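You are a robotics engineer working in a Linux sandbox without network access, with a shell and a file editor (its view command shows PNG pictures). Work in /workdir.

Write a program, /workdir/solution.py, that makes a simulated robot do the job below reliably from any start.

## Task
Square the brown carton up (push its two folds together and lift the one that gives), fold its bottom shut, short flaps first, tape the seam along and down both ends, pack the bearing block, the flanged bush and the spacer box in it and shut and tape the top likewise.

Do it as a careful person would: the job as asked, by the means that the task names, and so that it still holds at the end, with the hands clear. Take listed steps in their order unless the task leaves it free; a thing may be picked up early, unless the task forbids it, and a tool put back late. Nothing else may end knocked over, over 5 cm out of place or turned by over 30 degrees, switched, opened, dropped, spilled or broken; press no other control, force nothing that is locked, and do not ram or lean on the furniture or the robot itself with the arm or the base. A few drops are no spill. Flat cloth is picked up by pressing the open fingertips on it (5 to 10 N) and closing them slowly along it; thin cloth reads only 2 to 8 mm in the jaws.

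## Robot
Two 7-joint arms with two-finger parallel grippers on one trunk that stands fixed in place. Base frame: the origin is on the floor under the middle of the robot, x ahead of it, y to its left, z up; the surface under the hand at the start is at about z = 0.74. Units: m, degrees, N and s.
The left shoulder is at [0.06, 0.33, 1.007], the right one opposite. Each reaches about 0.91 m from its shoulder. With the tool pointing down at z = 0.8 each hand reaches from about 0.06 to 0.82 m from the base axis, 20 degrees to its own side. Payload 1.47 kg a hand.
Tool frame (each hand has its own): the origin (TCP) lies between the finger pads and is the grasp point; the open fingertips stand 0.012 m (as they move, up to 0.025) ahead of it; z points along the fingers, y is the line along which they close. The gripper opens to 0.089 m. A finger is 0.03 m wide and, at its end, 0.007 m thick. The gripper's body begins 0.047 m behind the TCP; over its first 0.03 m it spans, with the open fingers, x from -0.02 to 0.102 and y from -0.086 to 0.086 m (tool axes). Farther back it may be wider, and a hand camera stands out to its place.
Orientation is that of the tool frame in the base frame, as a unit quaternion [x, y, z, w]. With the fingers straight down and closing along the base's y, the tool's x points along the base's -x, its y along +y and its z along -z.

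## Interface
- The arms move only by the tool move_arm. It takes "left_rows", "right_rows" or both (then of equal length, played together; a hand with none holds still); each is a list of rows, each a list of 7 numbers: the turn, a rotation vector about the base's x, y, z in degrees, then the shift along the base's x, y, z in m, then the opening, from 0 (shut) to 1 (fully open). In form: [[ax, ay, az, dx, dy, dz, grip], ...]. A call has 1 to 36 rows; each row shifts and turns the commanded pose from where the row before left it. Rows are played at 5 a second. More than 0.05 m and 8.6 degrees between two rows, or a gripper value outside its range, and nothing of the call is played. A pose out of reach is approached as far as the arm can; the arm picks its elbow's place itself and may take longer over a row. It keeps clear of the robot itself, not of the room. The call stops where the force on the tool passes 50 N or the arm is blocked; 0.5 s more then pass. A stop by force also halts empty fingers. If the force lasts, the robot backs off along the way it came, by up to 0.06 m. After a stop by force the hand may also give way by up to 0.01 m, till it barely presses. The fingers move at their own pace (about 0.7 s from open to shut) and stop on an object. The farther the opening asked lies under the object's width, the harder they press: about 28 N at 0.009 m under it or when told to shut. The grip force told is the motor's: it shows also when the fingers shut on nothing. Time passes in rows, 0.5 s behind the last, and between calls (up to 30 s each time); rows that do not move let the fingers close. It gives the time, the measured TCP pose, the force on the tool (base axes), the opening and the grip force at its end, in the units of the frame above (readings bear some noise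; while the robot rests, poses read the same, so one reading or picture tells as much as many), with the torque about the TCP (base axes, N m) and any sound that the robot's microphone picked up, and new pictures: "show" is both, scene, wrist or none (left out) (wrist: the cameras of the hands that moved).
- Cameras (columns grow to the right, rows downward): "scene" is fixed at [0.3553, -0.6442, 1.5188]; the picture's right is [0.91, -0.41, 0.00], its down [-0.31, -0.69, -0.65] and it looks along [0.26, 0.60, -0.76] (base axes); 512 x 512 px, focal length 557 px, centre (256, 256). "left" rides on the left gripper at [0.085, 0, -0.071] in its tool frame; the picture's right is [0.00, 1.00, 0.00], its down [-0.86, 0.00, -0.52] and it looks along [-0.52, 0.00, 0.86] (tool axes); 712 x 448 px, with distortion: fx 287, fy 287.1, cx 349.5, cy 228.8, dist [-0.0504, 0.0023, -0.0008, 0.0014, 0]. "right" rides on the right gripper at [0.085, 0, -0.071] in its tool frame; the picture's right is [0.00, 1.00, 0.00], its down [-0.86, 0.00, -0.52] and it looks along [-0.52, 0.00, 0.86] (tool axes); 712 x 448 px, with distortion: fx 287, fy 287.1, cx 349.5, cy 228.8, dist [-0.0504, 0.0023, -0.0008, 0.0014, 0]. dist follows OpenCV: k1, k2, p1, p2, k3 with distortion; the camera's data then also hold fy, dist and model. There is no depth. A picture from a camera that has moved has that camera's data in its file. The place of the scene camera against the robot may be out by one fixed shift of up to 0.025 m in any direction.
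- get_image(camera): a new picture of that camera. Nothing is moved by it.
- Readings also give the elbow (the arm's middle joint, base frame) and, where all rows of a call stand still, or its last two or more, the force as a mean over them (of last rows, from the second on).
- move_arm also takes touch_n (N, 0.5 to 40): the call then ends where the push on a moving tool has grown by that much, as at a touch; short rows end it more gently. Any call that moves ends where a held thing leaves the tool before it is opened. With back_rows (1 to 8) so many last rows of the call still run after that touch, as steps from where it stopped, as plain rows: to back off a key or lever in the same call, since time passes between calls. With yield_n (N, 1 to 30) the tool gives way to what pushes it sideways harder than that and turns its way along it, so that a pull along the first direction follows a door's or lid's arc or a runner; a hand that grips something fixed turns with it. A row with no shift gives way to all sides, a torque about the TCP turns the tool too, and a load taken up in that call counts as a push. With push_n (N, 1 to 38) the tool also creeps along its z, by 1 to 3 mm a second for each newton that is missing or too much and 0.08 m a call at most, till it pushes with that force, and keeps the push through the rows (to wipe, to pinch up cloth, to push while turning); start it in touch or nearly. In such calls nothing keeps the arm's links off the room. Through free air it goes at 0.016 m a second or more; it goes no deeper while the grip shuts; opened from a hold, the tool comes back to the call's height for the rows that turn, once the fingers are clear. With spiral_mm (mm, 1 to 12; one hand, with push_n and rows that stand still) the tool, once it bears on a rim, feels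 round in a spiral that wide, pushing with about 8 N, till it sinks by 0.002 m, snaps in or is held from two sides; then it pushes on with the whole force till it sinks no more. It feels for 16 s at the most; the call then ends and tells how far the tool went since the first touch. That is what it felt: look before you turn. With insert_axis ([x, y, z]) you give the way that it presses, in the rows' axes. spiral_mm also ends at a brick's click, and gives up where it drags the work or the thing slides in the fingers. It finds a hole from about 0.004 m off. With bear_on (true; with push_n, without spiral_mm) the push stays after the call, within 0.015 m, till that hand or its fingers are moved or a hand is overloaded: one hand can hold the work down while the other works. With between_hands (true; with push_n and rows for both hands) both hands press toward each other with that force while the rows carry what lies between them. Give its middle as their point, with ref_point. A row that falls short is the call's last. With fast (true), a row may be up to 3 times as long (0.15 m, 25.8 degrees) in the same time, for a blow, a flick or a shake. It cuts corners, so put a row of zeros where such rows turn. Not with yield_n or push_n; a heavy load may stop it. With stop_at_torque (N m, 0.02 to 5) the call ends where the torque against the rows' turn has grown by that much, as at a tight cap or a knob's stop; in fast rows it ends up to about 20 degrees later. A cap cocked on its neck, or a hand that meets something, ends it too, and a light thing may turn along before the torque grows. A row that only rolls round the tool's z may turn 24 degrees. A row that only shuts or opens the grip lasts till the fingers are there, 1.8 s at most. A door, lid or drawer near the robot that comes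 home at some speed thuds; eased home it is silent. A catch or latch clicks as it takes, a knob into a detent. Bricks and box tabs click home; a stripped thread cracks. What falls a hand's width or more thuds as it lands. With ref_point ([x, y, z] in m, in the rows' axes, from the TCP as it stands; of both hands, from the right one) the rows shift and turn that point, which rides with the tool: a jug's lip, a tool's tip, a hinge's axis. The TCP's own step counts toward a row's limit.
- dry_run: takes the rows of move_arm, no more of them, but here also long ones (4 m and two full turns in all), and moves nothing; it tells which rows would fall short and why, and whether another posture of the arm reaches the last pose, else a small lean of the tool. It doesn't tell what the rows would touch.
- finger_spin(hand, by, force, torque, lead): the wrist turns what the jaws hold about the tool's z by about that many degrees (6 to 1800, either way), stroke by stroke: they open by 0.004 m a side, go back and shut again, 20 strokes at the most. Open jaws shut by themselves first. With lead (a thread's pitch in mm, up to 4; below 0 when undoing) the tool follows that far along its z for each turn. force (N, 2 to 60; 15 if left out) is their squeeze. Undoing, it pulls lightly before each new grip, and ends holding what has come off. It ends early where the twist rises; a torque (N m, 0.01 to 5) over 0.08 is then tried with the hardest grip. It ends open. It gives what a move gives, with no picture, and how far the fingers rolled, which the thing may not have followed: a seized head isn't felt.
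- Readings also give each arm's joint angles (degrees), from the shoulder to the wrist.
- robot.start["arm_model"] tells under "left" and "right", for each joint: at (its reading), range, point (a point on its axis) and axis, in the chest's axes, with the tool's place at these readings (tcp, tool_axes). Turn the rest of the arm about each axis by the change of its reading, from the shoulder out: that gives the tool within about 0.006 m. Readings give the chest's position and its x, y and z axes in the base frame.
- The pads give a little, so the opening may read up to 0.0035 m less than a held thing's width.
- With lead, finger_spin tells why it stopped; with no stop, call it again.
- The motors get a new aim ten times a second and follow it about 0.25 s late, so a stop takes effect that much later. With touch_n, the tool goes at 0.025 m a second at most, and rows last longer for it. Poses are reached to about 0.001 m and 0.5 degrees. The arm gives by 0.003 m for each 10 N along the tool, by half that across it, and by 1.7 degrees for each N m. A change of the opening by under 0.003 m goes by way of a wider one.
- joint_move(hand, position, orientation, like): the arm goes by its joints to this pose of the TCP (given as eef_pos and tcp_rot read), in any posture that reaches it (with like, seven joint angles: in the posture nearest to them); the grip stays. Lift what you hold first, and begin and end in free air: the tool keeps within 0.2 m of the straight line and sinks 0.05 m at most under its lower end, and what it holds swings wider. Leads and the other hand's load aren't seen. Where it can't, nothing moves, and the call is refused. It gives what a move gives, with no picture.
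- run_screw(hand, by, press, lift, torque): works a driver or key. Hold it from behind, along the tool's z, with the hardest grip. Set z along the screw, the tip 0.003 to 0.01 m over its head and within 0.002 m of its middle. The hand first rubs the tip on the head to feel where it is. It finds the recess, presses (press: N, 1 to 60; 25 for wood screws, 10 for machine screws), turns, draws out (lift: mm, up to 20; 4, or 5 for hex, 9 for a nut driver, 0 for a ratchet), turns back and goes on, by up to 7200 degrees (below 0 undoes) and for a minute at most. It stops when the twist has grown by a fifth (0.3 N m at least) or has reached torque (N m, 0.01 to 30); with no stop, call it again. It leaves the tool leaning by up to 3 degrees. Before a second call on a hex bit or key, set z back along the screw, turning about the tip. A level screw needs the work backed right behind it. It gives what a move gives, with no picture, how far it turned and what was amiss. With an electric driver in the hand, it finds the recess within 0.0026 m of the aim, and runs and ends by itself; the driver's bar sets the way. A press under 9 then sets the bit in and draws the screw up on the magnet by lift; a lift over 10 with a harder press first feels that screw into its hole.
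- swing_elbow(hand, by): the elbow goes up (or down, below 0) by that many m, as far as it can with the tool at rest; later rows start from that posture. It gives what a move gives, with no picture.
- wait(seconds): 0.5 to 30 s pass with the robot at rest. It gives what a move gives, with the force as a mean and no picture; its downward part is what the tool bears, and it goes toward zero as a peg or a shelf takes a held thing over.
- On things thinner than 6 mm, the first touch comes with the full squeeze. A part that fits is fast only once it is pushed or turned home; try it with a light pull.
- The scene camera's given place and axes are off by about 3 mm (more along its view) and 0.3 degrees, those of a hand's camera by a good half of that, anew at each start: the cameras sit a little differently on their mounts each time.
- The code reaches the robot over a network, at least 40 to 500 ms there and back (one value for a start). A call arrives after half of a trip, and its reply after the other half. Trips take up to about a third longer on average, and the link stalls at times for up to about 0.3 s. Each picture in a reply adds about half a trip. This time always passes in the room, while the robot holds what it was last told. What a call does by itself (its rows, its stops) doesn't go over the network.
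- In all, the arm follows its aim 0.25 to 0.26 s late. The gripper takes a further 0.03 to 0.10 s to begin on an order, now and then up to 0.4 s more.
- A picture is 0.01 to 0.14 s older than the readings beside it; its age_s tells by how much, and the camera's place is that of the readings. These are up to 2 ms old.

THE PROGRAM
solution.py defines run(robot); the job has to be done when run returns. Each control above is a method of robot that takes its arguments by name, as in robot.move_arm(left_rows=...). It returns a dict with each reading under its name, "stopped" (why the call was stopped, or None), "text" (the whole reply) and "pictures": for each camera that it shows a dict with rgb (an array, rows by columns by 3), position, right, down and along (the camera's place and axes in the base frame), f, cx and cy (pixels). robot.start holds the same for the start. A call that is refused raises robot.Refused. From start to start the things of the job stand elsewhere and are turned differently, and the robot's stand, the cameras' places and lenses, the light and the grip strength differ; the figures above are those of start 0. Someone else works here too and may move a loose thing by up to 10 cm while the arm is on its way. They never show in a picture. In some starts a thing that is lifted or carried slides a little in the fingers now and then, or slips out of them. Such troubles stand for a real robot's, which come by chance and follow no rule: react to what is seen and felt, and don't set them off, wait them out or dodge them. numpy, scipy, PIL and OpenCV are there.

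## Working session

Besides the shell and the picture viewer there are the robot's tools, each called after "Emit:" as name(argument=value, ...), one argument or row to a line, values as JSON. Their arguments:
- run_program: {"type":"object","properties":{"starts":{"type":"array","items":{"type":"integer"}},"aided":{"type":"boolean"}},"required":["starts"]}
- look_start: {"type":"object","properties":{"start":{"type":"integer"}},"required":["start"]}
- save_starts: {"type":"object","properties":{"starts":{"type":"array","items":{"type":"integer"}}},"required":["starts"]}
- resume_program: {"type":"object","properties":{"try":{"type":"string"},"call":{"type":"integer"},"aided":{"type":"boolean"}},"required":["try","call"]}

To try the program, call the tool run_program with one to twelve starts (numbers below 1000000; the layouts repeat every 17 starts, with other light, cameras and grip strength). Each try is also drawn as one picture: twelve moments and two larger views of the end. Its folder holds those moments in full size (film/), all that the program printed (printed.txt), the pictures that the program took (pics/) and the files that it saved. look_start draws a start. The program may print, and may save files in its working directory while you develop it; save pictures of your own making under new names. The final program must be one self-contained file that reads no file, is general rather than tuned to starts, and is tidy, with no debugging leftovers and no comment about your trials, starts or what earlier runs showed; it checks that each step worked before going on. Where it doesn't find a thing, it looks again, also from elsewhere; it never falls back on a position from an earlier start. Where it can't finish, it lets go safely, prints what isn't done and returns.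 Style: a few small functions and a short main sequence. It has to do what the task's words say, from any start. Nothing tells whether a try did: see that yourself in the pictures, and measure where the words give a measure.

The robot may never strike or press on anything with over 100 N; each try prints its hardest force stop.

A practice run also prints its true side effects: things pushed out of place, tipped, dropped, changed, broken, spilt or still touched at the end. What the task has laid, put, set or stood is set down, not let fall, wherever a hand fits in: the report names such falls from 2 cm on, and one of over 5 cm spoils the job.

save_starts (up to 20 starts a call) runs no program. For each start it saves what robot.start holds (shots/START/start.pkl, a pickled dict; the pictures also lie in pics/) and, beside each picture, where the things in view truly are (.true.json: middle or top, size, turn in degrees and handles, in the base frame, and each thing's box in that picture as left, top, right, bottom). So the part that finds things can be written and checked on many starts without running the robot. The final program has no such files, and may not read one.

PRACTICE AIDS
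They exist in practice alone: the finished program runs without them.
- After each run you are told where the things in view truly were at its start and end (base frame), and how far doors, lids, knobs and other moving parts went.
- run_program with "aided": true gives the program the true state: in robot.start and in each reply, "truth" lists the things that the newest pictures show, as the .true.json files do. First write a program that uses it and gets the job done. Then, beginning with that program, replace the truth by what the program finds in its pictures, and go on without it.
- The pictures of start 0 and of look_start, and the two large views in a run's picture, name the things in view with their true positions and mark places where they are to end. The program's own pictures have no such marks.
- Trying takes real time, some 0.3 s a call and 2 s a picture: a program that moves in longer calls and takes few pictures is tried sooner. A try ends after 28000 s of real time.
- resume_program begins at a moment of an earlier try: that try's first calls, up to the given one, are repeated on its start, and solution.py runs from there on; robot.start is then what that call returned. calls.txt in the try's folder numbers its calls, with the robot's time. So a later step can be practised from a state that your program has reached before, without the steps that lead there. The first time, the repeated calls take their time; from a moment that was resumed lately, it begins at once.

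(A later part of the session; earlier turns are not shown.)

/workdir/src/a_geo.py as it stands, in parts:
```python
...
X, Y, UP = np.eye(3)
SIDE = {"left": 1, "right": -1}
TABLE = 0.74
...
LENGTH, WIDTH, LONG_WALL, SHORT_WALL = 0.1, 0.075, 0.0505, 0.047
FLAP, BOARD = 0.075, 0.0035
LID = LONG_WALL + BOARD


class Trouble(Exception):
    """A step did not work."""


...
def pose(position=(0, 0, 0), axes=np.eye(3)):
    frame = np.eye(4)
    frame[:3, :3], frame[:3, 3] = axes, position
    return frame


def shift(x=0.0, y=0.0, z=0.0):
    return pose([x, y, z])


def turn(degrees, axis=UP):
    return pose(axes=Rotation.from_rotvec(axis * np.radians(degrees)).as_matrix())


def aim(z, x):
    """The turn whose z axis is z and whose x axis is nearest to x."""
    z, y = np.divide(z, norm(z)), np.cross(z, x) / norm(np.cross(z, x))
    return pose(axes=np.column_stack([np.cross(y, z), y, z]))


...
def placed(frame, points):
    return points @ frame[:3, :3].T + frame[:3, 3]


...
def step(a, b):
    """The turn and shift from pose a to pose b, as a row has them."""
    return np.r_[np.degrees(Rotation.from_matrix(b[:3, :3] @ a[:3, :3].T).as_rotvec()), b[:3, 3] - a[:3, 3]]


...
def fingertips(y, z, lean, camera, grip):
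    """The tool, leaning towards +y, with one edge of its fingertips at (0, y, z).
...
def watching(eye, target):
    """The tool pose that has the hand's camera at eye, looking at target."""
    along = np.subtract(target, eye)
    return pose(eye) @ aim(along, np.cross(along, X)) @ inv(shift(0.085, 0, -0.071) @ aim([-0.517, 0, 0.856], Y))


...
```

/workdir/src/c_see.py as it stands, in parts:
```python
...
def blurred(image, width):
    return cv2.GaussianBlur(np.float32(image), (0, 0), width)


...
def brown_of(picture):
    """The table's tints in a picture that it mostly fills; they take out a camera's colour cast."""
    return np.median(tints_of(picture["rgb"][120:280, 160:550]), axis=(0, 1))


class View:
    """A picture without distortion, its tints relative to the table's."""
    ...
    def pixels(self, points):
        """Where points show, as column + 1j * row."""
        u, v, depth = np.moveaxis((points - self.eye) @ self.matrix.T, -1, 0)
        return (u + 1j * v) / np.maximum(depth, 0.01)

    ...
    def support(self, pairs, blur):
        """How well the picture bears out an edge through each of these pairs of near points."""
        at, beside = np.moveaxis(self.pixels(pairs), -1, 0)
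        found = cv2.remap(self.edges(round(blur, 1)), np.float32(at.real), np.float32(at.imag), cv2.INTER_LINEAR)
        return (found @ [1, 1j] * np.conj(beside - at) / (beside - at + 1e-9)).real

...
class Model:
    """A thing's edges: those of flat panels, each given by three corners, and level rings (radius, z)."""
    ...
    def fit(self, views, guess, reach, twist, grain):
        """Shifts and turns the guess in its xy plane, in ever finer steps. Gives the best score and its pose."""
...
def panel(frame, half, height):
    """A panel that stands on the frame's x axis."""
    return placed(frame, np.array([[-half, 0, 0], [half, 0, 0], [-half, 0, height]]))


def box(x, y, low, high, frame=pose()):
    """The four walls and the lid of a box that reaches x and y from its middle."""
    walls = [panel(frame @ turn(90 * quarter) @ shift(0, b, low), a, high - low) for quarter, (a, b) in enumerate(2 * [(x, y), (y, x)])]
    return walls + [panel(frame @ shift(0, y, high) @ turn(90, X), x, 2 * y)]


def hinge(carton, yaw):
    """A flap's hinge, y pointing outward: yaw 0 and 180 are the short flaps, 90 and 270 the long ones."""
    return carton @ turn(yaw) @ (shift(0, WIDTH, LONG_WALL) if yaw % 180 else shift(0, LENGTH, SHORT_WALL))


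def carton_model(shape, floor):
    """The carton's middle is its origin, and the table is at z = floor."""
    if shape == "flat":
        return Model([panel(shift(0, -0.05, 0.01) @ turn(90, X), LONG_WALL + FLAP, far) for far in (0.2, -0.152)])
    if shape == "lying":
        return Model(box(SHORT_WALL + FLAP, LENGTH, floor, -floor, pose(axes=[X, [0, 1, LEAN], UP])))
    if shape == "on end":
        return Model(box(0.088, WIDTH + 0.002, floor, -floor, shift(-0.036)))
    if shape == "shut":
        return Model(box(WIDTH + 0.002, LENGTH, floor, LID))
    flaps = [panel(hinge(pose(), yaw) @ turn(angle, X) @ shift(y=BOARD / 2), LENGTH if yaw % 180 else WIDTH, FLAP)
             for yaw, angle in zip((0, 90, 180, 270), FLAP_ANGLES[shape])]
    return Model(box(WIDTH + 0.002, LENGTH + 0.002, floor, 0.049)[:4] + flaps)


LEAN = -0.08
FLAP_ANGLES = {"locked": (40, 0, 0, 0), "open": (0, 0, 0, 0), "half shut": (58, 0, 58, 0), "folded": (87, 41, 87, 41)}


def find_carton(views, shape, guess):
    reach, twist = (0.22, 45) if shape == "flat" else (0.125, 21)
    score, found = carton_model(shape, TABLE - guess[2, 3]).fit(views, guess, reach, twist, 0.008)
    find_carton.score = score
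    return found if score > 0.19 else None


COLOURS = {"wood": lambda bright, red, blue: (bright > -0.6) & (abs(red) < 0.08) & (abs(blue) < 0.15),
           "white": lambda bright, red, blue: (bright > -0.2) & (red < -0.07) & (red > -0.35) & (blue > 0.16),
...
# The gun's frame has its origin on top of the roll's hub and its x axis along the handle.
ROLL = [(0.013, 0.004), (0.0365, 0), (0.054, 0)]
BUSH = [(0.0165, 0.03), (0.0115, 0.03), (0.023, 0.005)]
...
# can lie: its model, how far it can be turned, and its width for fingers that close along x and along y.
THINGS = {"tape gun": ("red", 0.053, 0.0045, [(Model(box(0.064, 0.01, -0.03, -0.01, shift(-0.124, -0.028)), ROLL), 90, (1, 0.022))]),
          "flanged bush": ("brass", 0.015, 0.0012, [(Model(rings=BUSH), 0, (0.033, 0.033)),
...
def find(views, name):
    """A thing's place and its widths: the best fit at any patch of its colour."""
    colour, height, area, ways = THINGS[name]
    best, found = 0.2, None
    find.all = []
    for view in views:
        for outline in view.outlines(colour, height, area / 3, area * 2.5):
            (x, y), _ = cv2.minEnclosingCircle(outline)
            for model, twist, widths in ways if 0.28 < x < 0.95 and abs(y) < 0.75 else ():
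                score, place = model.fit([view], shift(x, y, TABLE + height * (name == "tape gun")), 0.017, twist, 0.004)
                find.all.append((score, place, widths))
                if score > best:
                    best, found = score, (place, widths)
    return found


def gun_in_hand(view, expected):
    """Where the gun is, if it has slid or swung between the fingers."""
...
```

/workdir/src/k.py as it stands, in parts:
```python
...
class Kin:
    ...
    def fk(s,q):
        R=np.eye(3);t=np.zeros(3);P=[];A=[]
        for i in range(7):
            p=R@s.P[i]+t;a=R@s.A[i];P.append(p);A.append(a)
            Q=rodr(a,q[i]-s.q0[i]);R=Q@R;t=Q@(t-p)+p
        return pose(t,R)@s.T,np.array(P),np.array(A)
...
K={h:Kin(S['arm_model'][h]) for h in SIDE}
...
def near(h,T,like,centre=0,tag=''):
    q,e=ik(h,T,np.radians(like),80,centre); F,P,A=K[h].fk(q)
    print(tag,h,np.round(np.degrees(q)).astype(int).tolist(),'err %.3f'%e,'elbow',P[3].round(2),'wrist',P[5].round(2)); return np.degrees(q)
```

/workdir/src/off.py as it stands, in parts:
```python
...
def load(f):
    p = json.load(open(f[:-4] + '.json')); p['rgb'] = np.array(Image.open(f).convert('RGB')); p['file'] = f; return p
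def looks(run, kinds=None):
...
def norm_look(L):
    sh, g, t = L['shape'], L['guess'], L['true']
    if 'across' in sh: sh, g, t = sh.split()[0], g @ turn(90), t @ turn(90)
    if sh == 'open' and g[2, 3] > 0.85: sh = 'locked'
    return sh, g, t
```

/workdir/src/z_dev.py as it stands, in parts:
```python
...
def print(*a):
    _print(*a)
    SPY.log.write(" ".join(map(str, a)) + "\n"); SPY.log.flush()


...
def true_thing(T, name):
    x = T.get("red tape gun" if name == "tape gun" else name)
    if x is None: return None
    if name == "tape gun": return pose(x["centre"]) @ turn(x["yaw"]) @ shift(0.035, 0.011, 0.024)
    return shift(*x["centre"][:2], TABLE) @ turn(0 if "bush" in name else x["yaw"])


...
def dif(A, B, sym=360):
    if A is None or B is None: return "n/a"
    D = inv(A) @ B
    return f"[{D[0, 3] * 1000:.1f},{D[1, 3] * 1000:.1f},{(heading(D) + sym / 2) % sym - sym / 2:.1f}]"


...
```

View /workdir/v/a.png

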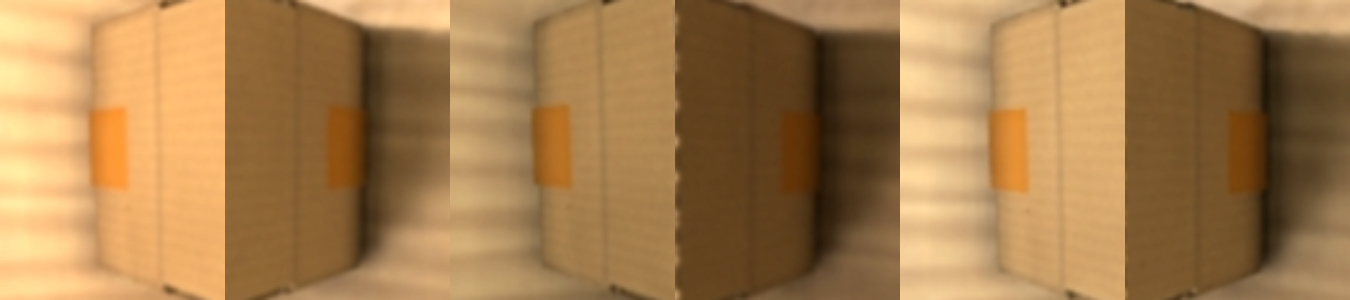

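```bash
cd /workdir/src && cat > t6.py <<'E'
from k import *
brown=brown_of(load('/workdir/runs/028_start16/pics/006_right.png'))
CAM=shift(0.085, 0, -0.071) @ aim([-0.517, 0, 0.856], Y)
G=shift(-0.092,-0.028,-0.022)@aim([1,0,-1],X)
p=load(f'/workdir/runs/034_start16/pics/181_right.png'); v=View(p,brown)
L=list(looks('034',['tape gun']))[0]; t=true_thing(L['truth'],'tape gun')
for r0 in (0.013,0.0365,0.054):
    res=[]
    for r in r0+np.arange(-3,3.1,0.5)/1000:
        for z in np.arange(-4,9,1)/1000:
            m=Model((),[(r,z)]); g=np.mgrid[-6:7,-6:7,:1].reshape(3,-1).T*0.0005
            sc=v.support(placed(t,m.pairs+g[:,None,None]),0.8).mean(1)+L['pics'][0].support(placed(t,m.pairs+g[:,None,None]),0.8).mean(1)
            res.append((sc.max()/2,r*1e3,z*1e3,*g[sc.argmax()][:2]*1e3))
    print(np.array(sorted(res)[::-1][:3]))
for h,side in SIDE.items():
  for x,zc in (0.49,0.0785),(0.6,0.125):
    q0=np.radians(near(h,watching(np.array([x,0.27*side,1.19]),np.array([x-.04,0,.82])),[2,-24,2,131,43,48,-10]))
    T=shift(x,0,TABLE+zc+0.2)@turn(-45,Y)@fingertips(side*(0.1+0.125),0,side*55,-side,0.6)
    q1=np.radians(near(h,T,[100,-65,-100,130,-15,20,-125]))
    print(np.array([K[h].fk(q0+(q1-q0)*s)[0][:3,3] for s in np.linspace(0,1,6)]).T)
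  break
E
python3 t6.py
```

```text
[[ 0.471 13.5    4.     1.    -2.   ]
 [ 0.466 14.     3.     2.    -1.5  ]
 [ 0.464 14.     2.     3.    -1.5  ]]
[[ 0.531 37.5   -1.     1.5   -1.5  ]
 [ 0.53  38.    -2.     2.5   -1.5  ]
 [ 0.529 37.    -1.     3.    -1.5  ]]
[[ 0.52  54.5   -1.     2.    -2.   ]
 [ 0.504 55.    -2.     2.5   -1.5  ]
 [ 0.499 54.     0.     1.    -2.5  ]]
 left [1, -39, 2, 142, 42, 52, -7] err 0.000 elbow [-0.08  0.33  1.27] wrist [0.27 0.31 1.27]
 left [69, -68, -75, 150, -8, 26, -117] err 0.000 elbow [0.01 0.6  1.13] wrist [0.32 0.43 1.09]
[[0.445 0.443 0.448 0.462 0.48  0.49 ]
 [0.21  0.248 0.28  0.298 0.29  0.252]
 [1.108 1.139 1.147 1.128 1.083 1.019]]
 left [2, -16, 1, 124, 43, 48, -11] err 0.000 elbow [0.03 0.33 1.3 ] wrist [0.38 0.31 1.27]
 left [91, -62, -80, 126, -5, 30, -115] err 0.000 elbow [0.11 0.58 1.15] wrist [0.43 0.44 1.14]
[[0.555 0.539 0.53  0.541 0.572 0.6  ]
 [0.21  0.232 0.265 0.296 0.299 0.252]
 [1.108 1.182 1.228 1.227 1.171 1.065]]
```

```bash
cd /workdir/src && python3 - <<'E'
s=open('c_see.py').read()
a=s.index("def carton_model"); b=s.index("COLOURS = ")
s=s[:a]+'''def carton_model(shape, floor):
    """The carton, its middle at the origin and the table at z = floor. A standing one's shape is its flaps' angles."""
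    if shape == FLAT:
        return Model([panel(shift(0, -0.05, 0.01) @ turn(90, X), LONG_WALL + FLAP, far) for far in (0.2, -0.152)])
    if shape == LYING:
        return Model(box(LONG_WALL + FLAP, LENGTH, floor, -floor, pose(axes=[X, Y - 0.08 * UP, UP])))
    if shape == ON_END:
        return Model(box(WIDTH + 0.002, 0.088, floor, -floor, shift(y=0.036)))
    flaps = [panel(hinge(pose(), yaw) @ turn(angle, X) @ shift(y=BOARD / 2), LENGTH if yaw % 180 else WIDTH, FLAP)
             for yaw, angle in zip((0, 90, 180, 270), shape)]
    return Model(box(WIDTH + 0.002, LENGTH + 0.002, floor, 0.049)[:4] + flaps)


def find_carton(views, shape, guess, wide):
    """The carton's pose, if it has this shape and none of its folded flaps seems to stand farther open."""
    floor, (reach, twist) = TABLE - guess[2, 3], (0.22, 60) if wide else (0.125, 21)
    score, found = carton_model(shape, floor).fit(views, guess, reach, twist, 0.008)
    opened = [] if isinstance(shape, str) else [(*shape[:k], shape[k] - 41, *shape[k + 1:]) for k in range(4) if shape[k] and (k % 2 or not shape[1])]
    rivals = [carton_model(other, floor).fit(views, found, 0, 0, 0.001)[0] for other in opened]
    find_carton.score = (score, carton_model(shape, floor).fit(views, found, 0, 0, 0.001)[0], *rivals)
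    return found if score > 0.19 else None


'''+s[b:]
s=s.replace("ROLL = [(0.013, 0.004), (0.0365, 0), (0.054, 0)]","ROLL = [(0.0135, 0.004), (0.0375, -0.001), (0.0545, -0.001)]")
s=s.replace("best, found = 0.2, None","best, found = 0.35, None")
s=s.replace("shift(-0.124, -0.028)","shift(-0.124, -0.027)")
open('c_see.py','w').write(s)
s=open('a_geo.py').read()
s=s.replace('''LID = LONG_WALL + BOARD
''','''LID = LONG_WALL + BOARD

# Its shapes. Standing, they are the angles by which the upper flaps are folded in: short, long, short, long.
FLAT, LYING, ON_END = "flat", "lying", "on end"
OPEN, BRACED, HALF_SHUT, FOLDED, SHUT = (0, 0, 0, 0), (41, 0, 0, 0), (58, 0, 58, 0), (87, 41, 87, 41), (90, 90, 90, 90)
''')
open('a_geo.py','w').write(s)
s=open('off.py').read()
s=s.replace("    return sh, g, t\n","""    if sh == 'on end' and L['run'] < '036': g, t = g @ turn(90), t @ turn(90)
    return dict(open=OPEN, locked=BRACED, folded=FOLDED, shut=SHUT, **{'half shut': HALF_SHUT}).get(sh, sh), g, t
""")
open('off.py','w').write(s)
E
cat > t3.py <<'E'
from off import *
for r in sys.argv[1:]:
    out=[]
    for L in looks(r,['carton']):
        sh,g,t=norm_look(L)
        if sh=='flat' or sh==OPEN: continue
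        v=find_carton(L['pics'],sh,g,False)
        out.append(f"{L['n']} {sh[:2]} {dif(t,v)} {np.round(np.array(find_carton.score)*100).astype(int)}")
    print(r,'; '.join(out))
E
python3 t3.py 035_start15 035_start6 035_start10 028_start9 034
cat > t6.py <<'E'
from off import *
CAM=shift(0.085, 0, -0.071) @ aim([-0.517, 0, 0.856], Y)
G=shift(-0.092,-0.028,-0.022)@aim([1,0,-1],X)
fs=['034_start16/pics/181','034_start16/pics/183','034_start16/pics/186','034_start16/pics/216','033_start16/pics/186']
for r in '035_start6','035_start10':
    d='/workdir/runs/'+r
    calls=[('peek' in l) for l in open(d+'/log.txt') if re.match(r'\d+ t=\d+ get_i',l)]
    files=sorted(glob.glob(d+'/pics/*.png'),key=lambda f:int(f.split('/')[-1].split('_')[0]))
    fs+=[f[14:-10] for c,f in zip(calls[::-1],files[::-1]) if c][::-1]
for f in fs:
    p=load(f'/workdir/runs/{f}_right.png'); v=View(p,0)
    tool=pose(p['position'],np.transpose([p['right'],p['down'],p['along']]))@inv(CAM)
    e=tool@inv(G); g=gun_in_hand(v,e); D=inv(e)@g
    print(f,(step(pose(),D)*[1,1,1,1e3,1e3,1e3])[[1,3,5]],'roller',((placed(D,np.array([.105,-.0595,-.024]))-[.105,-.0595,-.024])*1e3)[::2],'%.2f'%gun_in_hand.score)
E
python3 t6.py
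```

```text
035_start15 73 ly [1.2,0.6,0.0] [41 42]; 84 (41, 0) [1.8,-0.0,1.6] [35 36 32]; 104 (58, 0) [1.6,-0.5,-0.5] [33 34 31 31]; 122 (87, 41) [2.1,-0.9,0.3] [39 41 37 38]
035_start6 87 ly [1.7,0.2,0.1] [42 44]; 98 (41, 0) [4.2,0.6,2.1] [29 30 28]; 118 (58, 0) [1.3,-1.9,0.3] [32 33 30 31]; 136 (87, 41) [0.2,-3.9,-1.1] [39 40 36 36]; 190 (90, 90) [2.0,1.4,-0.3] [29 30 32 36]; 201 (90, 90) [0.0,-1.1,0.4] [30 31 35 36]; 212 on [1.6,-1.6,0.3] [47 49]; 295 (58, 0) [2.0,-1.5,-0.9] [36 37 33 34]; 313 (87, 41) [1.2,-3.3,-0.7] [43 44 40 39]; 369 (90, 90) [1.1,-1.9,-1.0] [31 32 34 35]
035_start10 73 ly [1.4,-1.0,0.2] [35 37]; 84 (41, 0) [2.5,-1.9,2.3] [35 36 32]; 104 (58, 0) [2.0,-1.9,-1.3] [29 30 27 27]; 122 (87, 41) [0.1,-2.1,-0.3] [35 35 32 33]; 179 (90, 90) [0.3,-3.1,-0.4] [28 29 33 30]; 190 (90, 90) [0.1,0.0,-0.9] [33 34 37 36]; 201 on [4.0,-0.9,0.2] [39 40]
028_start9 73 ly [-1.1,-0.1,0.3] [38 40]; 84 (41, 0) [0.7,-3.2,2.0] [30 31 29]; 104 (58, 0) [-2.9,-2.0,1.9] [25 26 25 25]; 122 (87, 41) [-6.4,0.8,-2.8] [20 20 22 21]
034 189 (90, 90) [-0.5,-2.1,-0.9] [26 27 31 31]; 200 on [-0.1,-0.4,0.5] [44 45]
034_start16/pics/181 [-1.24   2.483 -1.239] roller [2.978 1.038] 0.39
034_start16/pics/183 [ 2.46  5.77 -7.49] roller [  4.643 -11.975] 0.43
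034_start16/pics/186 [ 2.06  6.02 -7.5 ] roller [  5.09  -11.259] 0.39
034_start16/pics/216 [ 2.06   6.74  -8.039] roller [  5.809 -11.798] 0.38
033_start16/pics/186 [ 1.76   6.734 -2.289] roller [ 5.948 -5.502] 0.35
035_start6/pics/185 [ 3.16   5.985 -2.25 ] roller [ 4.503 -8.001] 0.40
035_start6/pics/218 [0.56  4.737 0.759] roller [ 4.498 -0.266] 0.40
035_start6/pics/378 [ 3.16   6.288 -3.275] roller [ 4.806 -9.027] 0.41
035_start6/pics/411 [ 4.66   9.134 -5.109] roller [  6.837 -13.56 ] 0.42
035_start10/pics/164 [ 2.36   9.509 -4.011] roller [ 8.432 -8.315] 0.36
035_start10/pics/202 [-2.14   7.51  -0.032] roller [8.333 3.905] 0.31
```

```bash
cd /workdir/src && python3 - <<'E'
s=open('c_see.py').read()
a=s.index("def carton_model"); b=s.index("COLOURS = ")
s=s[:a]+'''def flap_panel(yaw, angle):
    return panel(hinge(pose(), yaw) @ turn(angle, X) @ shift(y=BOARD / 2), LENGTH if yaw % 180 else WIDTH, FLAP)


def carton_model(shape, floor):
    """The carton with its middle at the origin, on a table at z = floor."""
    if shape == FLAT:
        return Model([panel(shift(0, -0.05, 0.01) @ turn(90, X), LONG_WALL + FLAP, far) for far in (0.2, -0.152)])
    if shape == LYING:
        return Model(box(LONG_WALL + FLAP, LENGTH, floor, -floor, pose(axes=[X, Y - 0.08 * UP, UP])))
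    if shape == ON_END:
        return Model(box(WIDTH + 0.002, 0.088, floor, -floor, shift(y=0.036)))
    if shape == TAPED:
        return Model(box(WIDTH + 0.002, LENGTH + 0.001, floor, LID) + box(0.024, LENGTH, floor, LID)[4:])
    return Model(box(WIDTH + 0.002, LENGTH + 0.002, floor, 0.049)[:4] + list(map(flap_panel, (0, 90, 180, 270), shape)))


def find_carton(views, shape, guess, wide):
    """The carton's pose, if it has this shape."""
    reach, twist = (0.22, 60) if wide else (0.125, 21)
    score, found = carton_model(shape, TABLE - guess[2, 3]).fit(views, guess, reach, twist, 0.008)
    find_carton.score = score
    return found if score > 0.2 else None


def flap_angle(views, carton, yaw):
    """How far a flap of the standing carton is folded in."""
    def score(angle):
        pairs = placed(carton, Model([flap_panel(yaw, angle)]).pairs)
        return sum(view.support(pairs[None], 1.5).mean() for view in views)
    flap_angle.all = [score(a) for a in range(0, 91, 3)]
    return max(range(0, 91, 3), key=score)


'''+s[b:]
open('c_see.py','w').write(s)
s=open('a_geo.py').read()
s=s.replace('''FLAT, LYING, ON_END = "flat", "lying", "on end"
OPEN, BRACED, HALF_SHUT, FOLDED, SHUT = (0, 0, 0, 0), (41, 0, 0, 0), (58, 0, 58, 0), (87, 41, 87, 41), (90, 90, 90, 90)
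''','''FLAT, LYING, ON_END, TAPED = "flat", "lying", "on end", "taped"
OPEN, BRACED, HALF_SHUT, FOLDED = (0, 0, 0, 0), (41, 0, 0, 0), (58, 0, 58, 0), (87, 41, 87, 41)
''')
open('a_geo.py','w').write(s)
s=open('off.py').read()
s=s.replace("shut=SHUT","shut=TAPED")
open('off.py','w').write(s)
E
cat > t3.py <<'E'
from off import *
for r in sys.argv[1:]:
    out=[]
    for L in looks(r,['carton']):
        sh,g,t=norm_look(L)
        if sh in (FLAT,LYING,ON_END): continue
        v=find_carton(L['pics'],sh,g,False); s=find_carton.score
        if v is None: v=t
        o=''
        if sh==FOLDED: find_carton(L['pics'],TAPED,g,False); o='as taped %.2f'%find_carton.score
        fa=[]
        for y in (0,90,180,270):
            a=flap_angle(L['pics'],v,y); al=np.array(flap_angle.all); fa.append(f"{a}({al.max()*50:.0f}/{al[abs(np.arange(0,91,3)-a)>18].max()*50:.0f})")
        print(r,f"{L['n']} {sh[:2]} {dif(t,v)} {s:.2f}",*fa,o)
E
python3 t3.py 035_start15 035_start6 035_start10 028_start9 034
```

```text
035_start15 84 (41, 0) [1.8,-0.0,1.6] 0.35 45(27/18) 0(27/12) 0(28/11) 0(23/12) 
035_start15 104 (58, 0) [1.6,-0.5,-0.5] 0.33 60(28/19) 0(25/11) 60(20/14) 0(24/8) 
035_start15 122 (87, 41) [2.1,-0.9,0.3] 0.39 90(19/9) 42(34/20) 90(21/13) 48(38/22) as taped 0.32
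035_start6 98 (41, 0) [4.2,0.6,2.1] 0.29 42(26/18) 0(22/10) 0(25/10) 0(20/13) 
035_start6 118 (58, 0) [1.3,-1.9,0.3] 0.32 0(23/22) 0(25/11) 0(22/18) 0(25/13) 
035_start6 136 (87, 41) [0.2,-3.9,-1.1] 0.39 87(21/11) 39(37/26) 87(21/19) 45(39/29) as taped 0.35
035_start6 190 ta [2.0,1.4,0.1] 0.44 87(24/21) 72(31/21) 33(17/16) 51(31/28) 
035_start6 201 ta [-0.0,-2.1,-0.0] 0.51 18(24/19) 75(37/23) 18(28/16) 72(36/22) 
035_start6 223 (0, 0) [0.0,-2.8,-0.1] 0.38 0(33/10) 3(32/18) 3(25/8) 0(34/21) 
035_start6 235 (0, 0) [2.8,-1.3,-0.5] 0.36 0(32/14) 0(28/14) 3(28/17) 3(24/14) 
035_start6 275 (0, 0) [3.1,-1.1,-0.2] 0.36 0(33/13) 0(29/12) 0(29/16) 3(25/14) 
035_start6 295 (58, 0) [2.0,-1.5,-0.9] 0.36 60(27/27) 0(26/16) 3(27/25) 0(29/17) 
035_start6 313 (87, 41) [1.2,-3.3,-0.7] 0.43 90(25/15) 42(33/27) 90(26/22) 45(41/38) as taped 0.33
035_start6 369 ta [1.1,-0.8,-0.6] 0.42 30(24/24) 72(26/22) 3(21/19) 69(28/25) 
035_start10 84 (41, 0) [2.5,-1.9,2.3] 0.35 42(24/17) 0(25/10) 0(27/10) 0(26/14) 
035_start10 104 (58, 0) [2.0,-1.9,-1.3] 0.29 60(24/20) 0(19/7) 60(21/15) 0(24/7) 
035_start10 122 (87, 41) [0.1,-2.1,-0.3] 0.35 90(17/9) 39(35/21) 90(20/13) 45(32/22) as taped 0.28
035_start10 179 ta [-2.7,-4.0,-0.4] 0.34 90(14/12) 78(24/22) 0(20/19) 72(30/17) 
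035_start10 190 ta [-1.8,0.0,-0.2] 0.37 6(32/22) 75(29/18) 18(27/14) 75(34/22) 
035_start10 212 (0, 0) [0.2,-1.0,1.6] 0.35 0(28/9) 0(26/15) 0(27/10) 3(25/14) 
035_start10 224 (0, 0) [0.9,1.0,-0.0] 0.30 0(22/8) 0(24/12) 0(25/15) 0(25/13) 
028_start9 84 (41, 0) [0.7,-3.2,2.0] 0.30 39(27/17) 0(22/13) 0(21/10) 0(24/13) 
028_start9 104 (58, 0) [-2.9,-2.0,1.9] 0.25 0(22/19) 3(18/11) 3(22/14) 0(22/13) 
028_start9 122 (87, 41) [0.0,0.0,0.0] 0.20 0(19/18) 87(17/14) 6(17/14) 0(23/18) as taped 0.24
034 189 ta [-1.6,-3.0,-0.4] 0.43 87(15/11) 72(31/21) 33(20/19) 51(27/26) 
034 211 (0, 0) [-1.3,-3.8,1.0] 0.35 0(31/9) 0(29/22) 3(28/11) 3(30/21) 
034 223 (0, 0) [-0.0,-1.0,-0.0] 0.36 3(30/13) 0(26/14) 0(31/17) 3(24/13) 
034 263 (0, 0) [0.5,-1.0,-0.2] 0.34 3(31/10) 0(28/15) 0(30/15) 0(25/13) 
```

```bash
cd /workdir/src && cat > t3.py <<'E'
from off import *
def edge(views,carton,yaw,angle):
    pairs=placed(hinge(carton,yaw)@turn(angle,X),np.array([[[x,BOARD/2,FLAP],[x+0.001,BOARD/2,FLAP]] for x in np.linspace(-0.06,0.06,15)]))
    return [v.support(pairs[None],2).mean() for v in views]
def tint(v,pts):
    z=v.pixels(pts); return cv2.remap(blurred(v.tints,1.5),np.float32(z.real)[None],np.float32(z.imag)[None],1)[0]
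for r in sys.argv[1:]:
    for L in looks(r,['carton']):
        sh,g,t=norm_look(L)
        if sh in (FLAT,LYING,ON_END): continue
        v=find_carton(L['pics'],sh,g,False); s=find_carton.score
        if v is None: v=t
        o=''
        if sh in (FOLDED,TAPED):
            if sh==FOLDED: v2=find_carton(L['pics'],TAPED,g,False)
            else: v2=v
            P=np.array([[0,-0.1035,0.03]]+[[0,y,LID] for y in np.linspace(-.085,.085,5)]+[[0,0.1035,0.03]])
            for w in L['pics']:
                d=tint(w,placed(v2,P))-np.maximum(tint(w,placed(v2,P+0.05*X)),tint(w,placed(v2,P-0.05*X)))
                o+=str(np.round(d[:,1]*100).astype(int))
        print(r[-3:],f"{L['n']} {sh[:2]}",'' if sh==TAPED else np.round(100*np.array([edge(L['pics'],v,y,0) for y in (0,90,180,270)])).astype(int).tolist(),o)
E
python3 t3.py 035_start15 035_start6 035_start10 028_start9 034 | sed 's/, /,/g'
```

```text
t15 84 (41,0) [[-12,-9],[34,32],[30,21],[21,25]] 
t15 104 (58,0) [[6,4],[29,26],[0,-3],[14,43]] 
t15 122 (87,41) [[1,5],[-6,-8],[-3,-5],[-8,-16]] [ 0  0  0  0  0 -1  1][ -1  -6 -10 -12  -9  -2   0]
rt6 98 (41,0) [[-6,-5],[22,25],[19,20],[15,24]] 
rt6 118 (58,0) [[28,0],[24,25],[13,22],[16,27]] 
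rt6 136 (87,41) [[9,3],[-20,-5],[18,20],[-9,-15]] [ 0 -2 -1  0 -1 -1  0][  0  -5  -6 -10  -8  -1   0]
rt6 190 ta  [10 21 21 21 21 22  2][-1  7 -1  5 13 13  3]
rt6 201 ta  [ 2 21 21 21 20 20  5][-1  7  0  6 13 13  4]
rt6 223 (0,0) [[41,46],[15,27],[15,26],[23,41]] 
rt6 235 (0,0) [[22,42],[24,29],[4,31],[16,21]] 
rt6 275 (0,0) [[22,44],[31,38],[7,29],[13,22]] 
rt6 295 (58,0) [[24,7],[15,28],[25,22],[22,44]] 
rt6 313 (87,41) [[8,6],[-26,-2],[23,25],[-7,-27]] [-2 -2 -1 -3 -1  0  0][ 0 -4 -7 -9 -8  1  0]
rt6 369 ta  [22 21 21 22 21 21 11][ -1  -2 -15  -1  11  16  15]
t10 84 (41,0) [[-9,-6],[24,28],[25,20],[23,28]] 
t10 104 (58,0) [[10,9],[22,24],[6,12],[15,44]] 
t10 122 (87,41) [[4,10],[-12,-2],[9,9],[-11,-24]] [0 0 1 0 0 0 0][ -1  -6  -9 -11 -11   0   0]
t10 179 ta  [21 21 20 21 21 21 17][ 1  9 -2 -4  8 14  8]
t10 190 ta  [19 21 22 20 20 20 14][ 1  7 -2  0 10 14  8]
t10 212 (0,0) [[23,37],[10,39],[21,30],[18,27]] 
t10 224 (0,0) [[15,21],[18,35],[12,26],[19,28]] 
rt9 84 (41,0) [[-12,-6],[18,26],[4,15],[25,24]] 
rt9 104 (58,0) [[13,22],[2,22],[19,25],[18,27]] 
rt9 122 (87,41) [[23,21],[0,29],[9,7],[19,38]] [ 0 -3  4 -3 -3 -3  0][ 2 -1  0 -6 -9 -5  1]
034 189 ta  [ 8 21 21 21 20 21  3][-2  7 -1  2 12 11  5]
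034 211 (0,0) [[21,45],[16,32],[23,26],[18,37]] 
034 223 (0,0) [[18,30],[21,25],[16,32],[17,21]] 
034 263 (0,0) [[19,32],[22,28],[14,28],[19,21]] 
```

```bash
cd /workdir; grep -h "crease:502\|fold_long_flaps:526" runs/035_start{6,10,15}/log.txt | sed 's/ J=[^ ]*//g; s/ p=[^ ]*//g; s/ move_//' | cut -c1-130; grep -n "speed=0.06)" solution.py | cut -c1-80
```

```text
119 t=259 fold_long_flaps:526 |r e=[-1,-2,-1],0 F=[-0.4,0.6,0.2] w=0.1
296 t=692 fold_long_flaps:526 |r e=[2,0,0],0 F=[0.9,-0.2,0.8] w=0.0
105 t=197 fold_long_flaps:526 |r e=[-2,1,-2],0 F=[0.2,-0.1,-0.1] w=0.1
105 t=240 fold_long_flaps:526 |r e=[1,1,0],0 F=[-0.4,-0.2,0.7] w=0.0
395:    arms.go("right", *[between(flat, job.work, share) @ press for share in n
504:    arms.go(hand, *[flap @ folding(angle) for angle in np.linspace(start, en
528:    arms.go("left", straddle(0, 0.0465), speed=0.06)
627:    arms.go("left", ahead(0, 1), speed=0.06)
```

```bash
cd /workdir; grep -h "crease:504\|fold_long_flaps:528" runs/035_start{6,10,15}/log.txt | sed 's/ J=[^ ]*//g; s/ p=[^ ]*//g; s/ move_//' | cut -c1-130
```

```text
100 t=214 fold_short_flaps:510/crease:504 |l e=[0,-2,3],0 F=[-0.1,0.3,4.0] w=0.1
104 t=228 fold_short_flaps:510/crease:504 |r e=[1,0,2],0 F=[1.0,1.8,3.8] w=0.2
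121 t=265 fold_long_flaps:528 |l e=[0,-1,3],0 F=[-0.9,0.0,4.3] w=90.1
125 t=274 fold_long_flaps:532/crease:504 |r e=[1,-1,4],0 F=[0.3,-1.3,6.0] w=0.1
129 t=284 fold_long_flaps:534/crease:504 |l e=[1,0,4],0 F=[1.2,0.9,5.7] w=0.1
277 t=648 fold_short_flaps:510/crease:504 |l e=[0,-2,1],0 F=[0.6,-2.7,2.0] w=0.2
281 t=662 fold_short_flaps:510/crease:504 |r e=[0,2,2],0 F=[0.4,0.3,1.5] w=0.0
298 t=698 fold_long_flaps:528 |l e=[0,-1,2],0 F=[-0.1,0.6,4.1] w=89.2
302 t=707 fold_long_flaps:532/crease:504 |r e=[2,0,3],0 F=[-0.2,0.4,3.9] w=0.0
306 t=717 fold_long_flaps:534/crease:504 |l e=[1,0,5],0 F=[-0.5,-0.5,4.4] w=0.1
86 t=161 fold_short_flaps:510/crease:504 |l e=[0,-2,1],0 F=[-0.4,0.5,3.1] w=0.0
90 t=172 fold_short_flaps:510/crease:504 |r e=[0,1,3],0 F=[1.6,0.9,3.0] w=0.1
107 t=202 fold_long_flaps:528 |l e=[0,0,2],0 F=[-1.2,-1.6,4.6] w=89.7
111 t=209 fold_long_flaps:532/crease:504 |r e=[1,-1,5],0 F=[0.5,-0.5,5.2] w=0.1
115 t=218 fold_long_flaps:534/crease:504 |l e=[1,0,4],0 F=[-0.2,0.8,5.6] w=0.0
86 t=193 fold_short_flaps:510/crease:504 |l e=[1,-1,2],0 F=[0.7,-1.0,3.5] w=0.1
90 t=207 fold_short_flaps:510/crease:504 |r e=[1,1,2],0 F=[0.6,0.5,2.9] w=0.1
107 t=245 fold_long_flaps:528 |l e=[0,-1,2],0 F=[0.0,0.4,4.1] w=89.1
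111 t=255 fold_long_flaps:532/crease:504 |r e=[2,1,4],0 F=[-1.3,-1.6,6.8] w=0.0
115 t=265 fold_long_flaps:534/crease:504 |l e=[2,-1,4],0 F=[0.7,0.8,5.0] w=0.1
```

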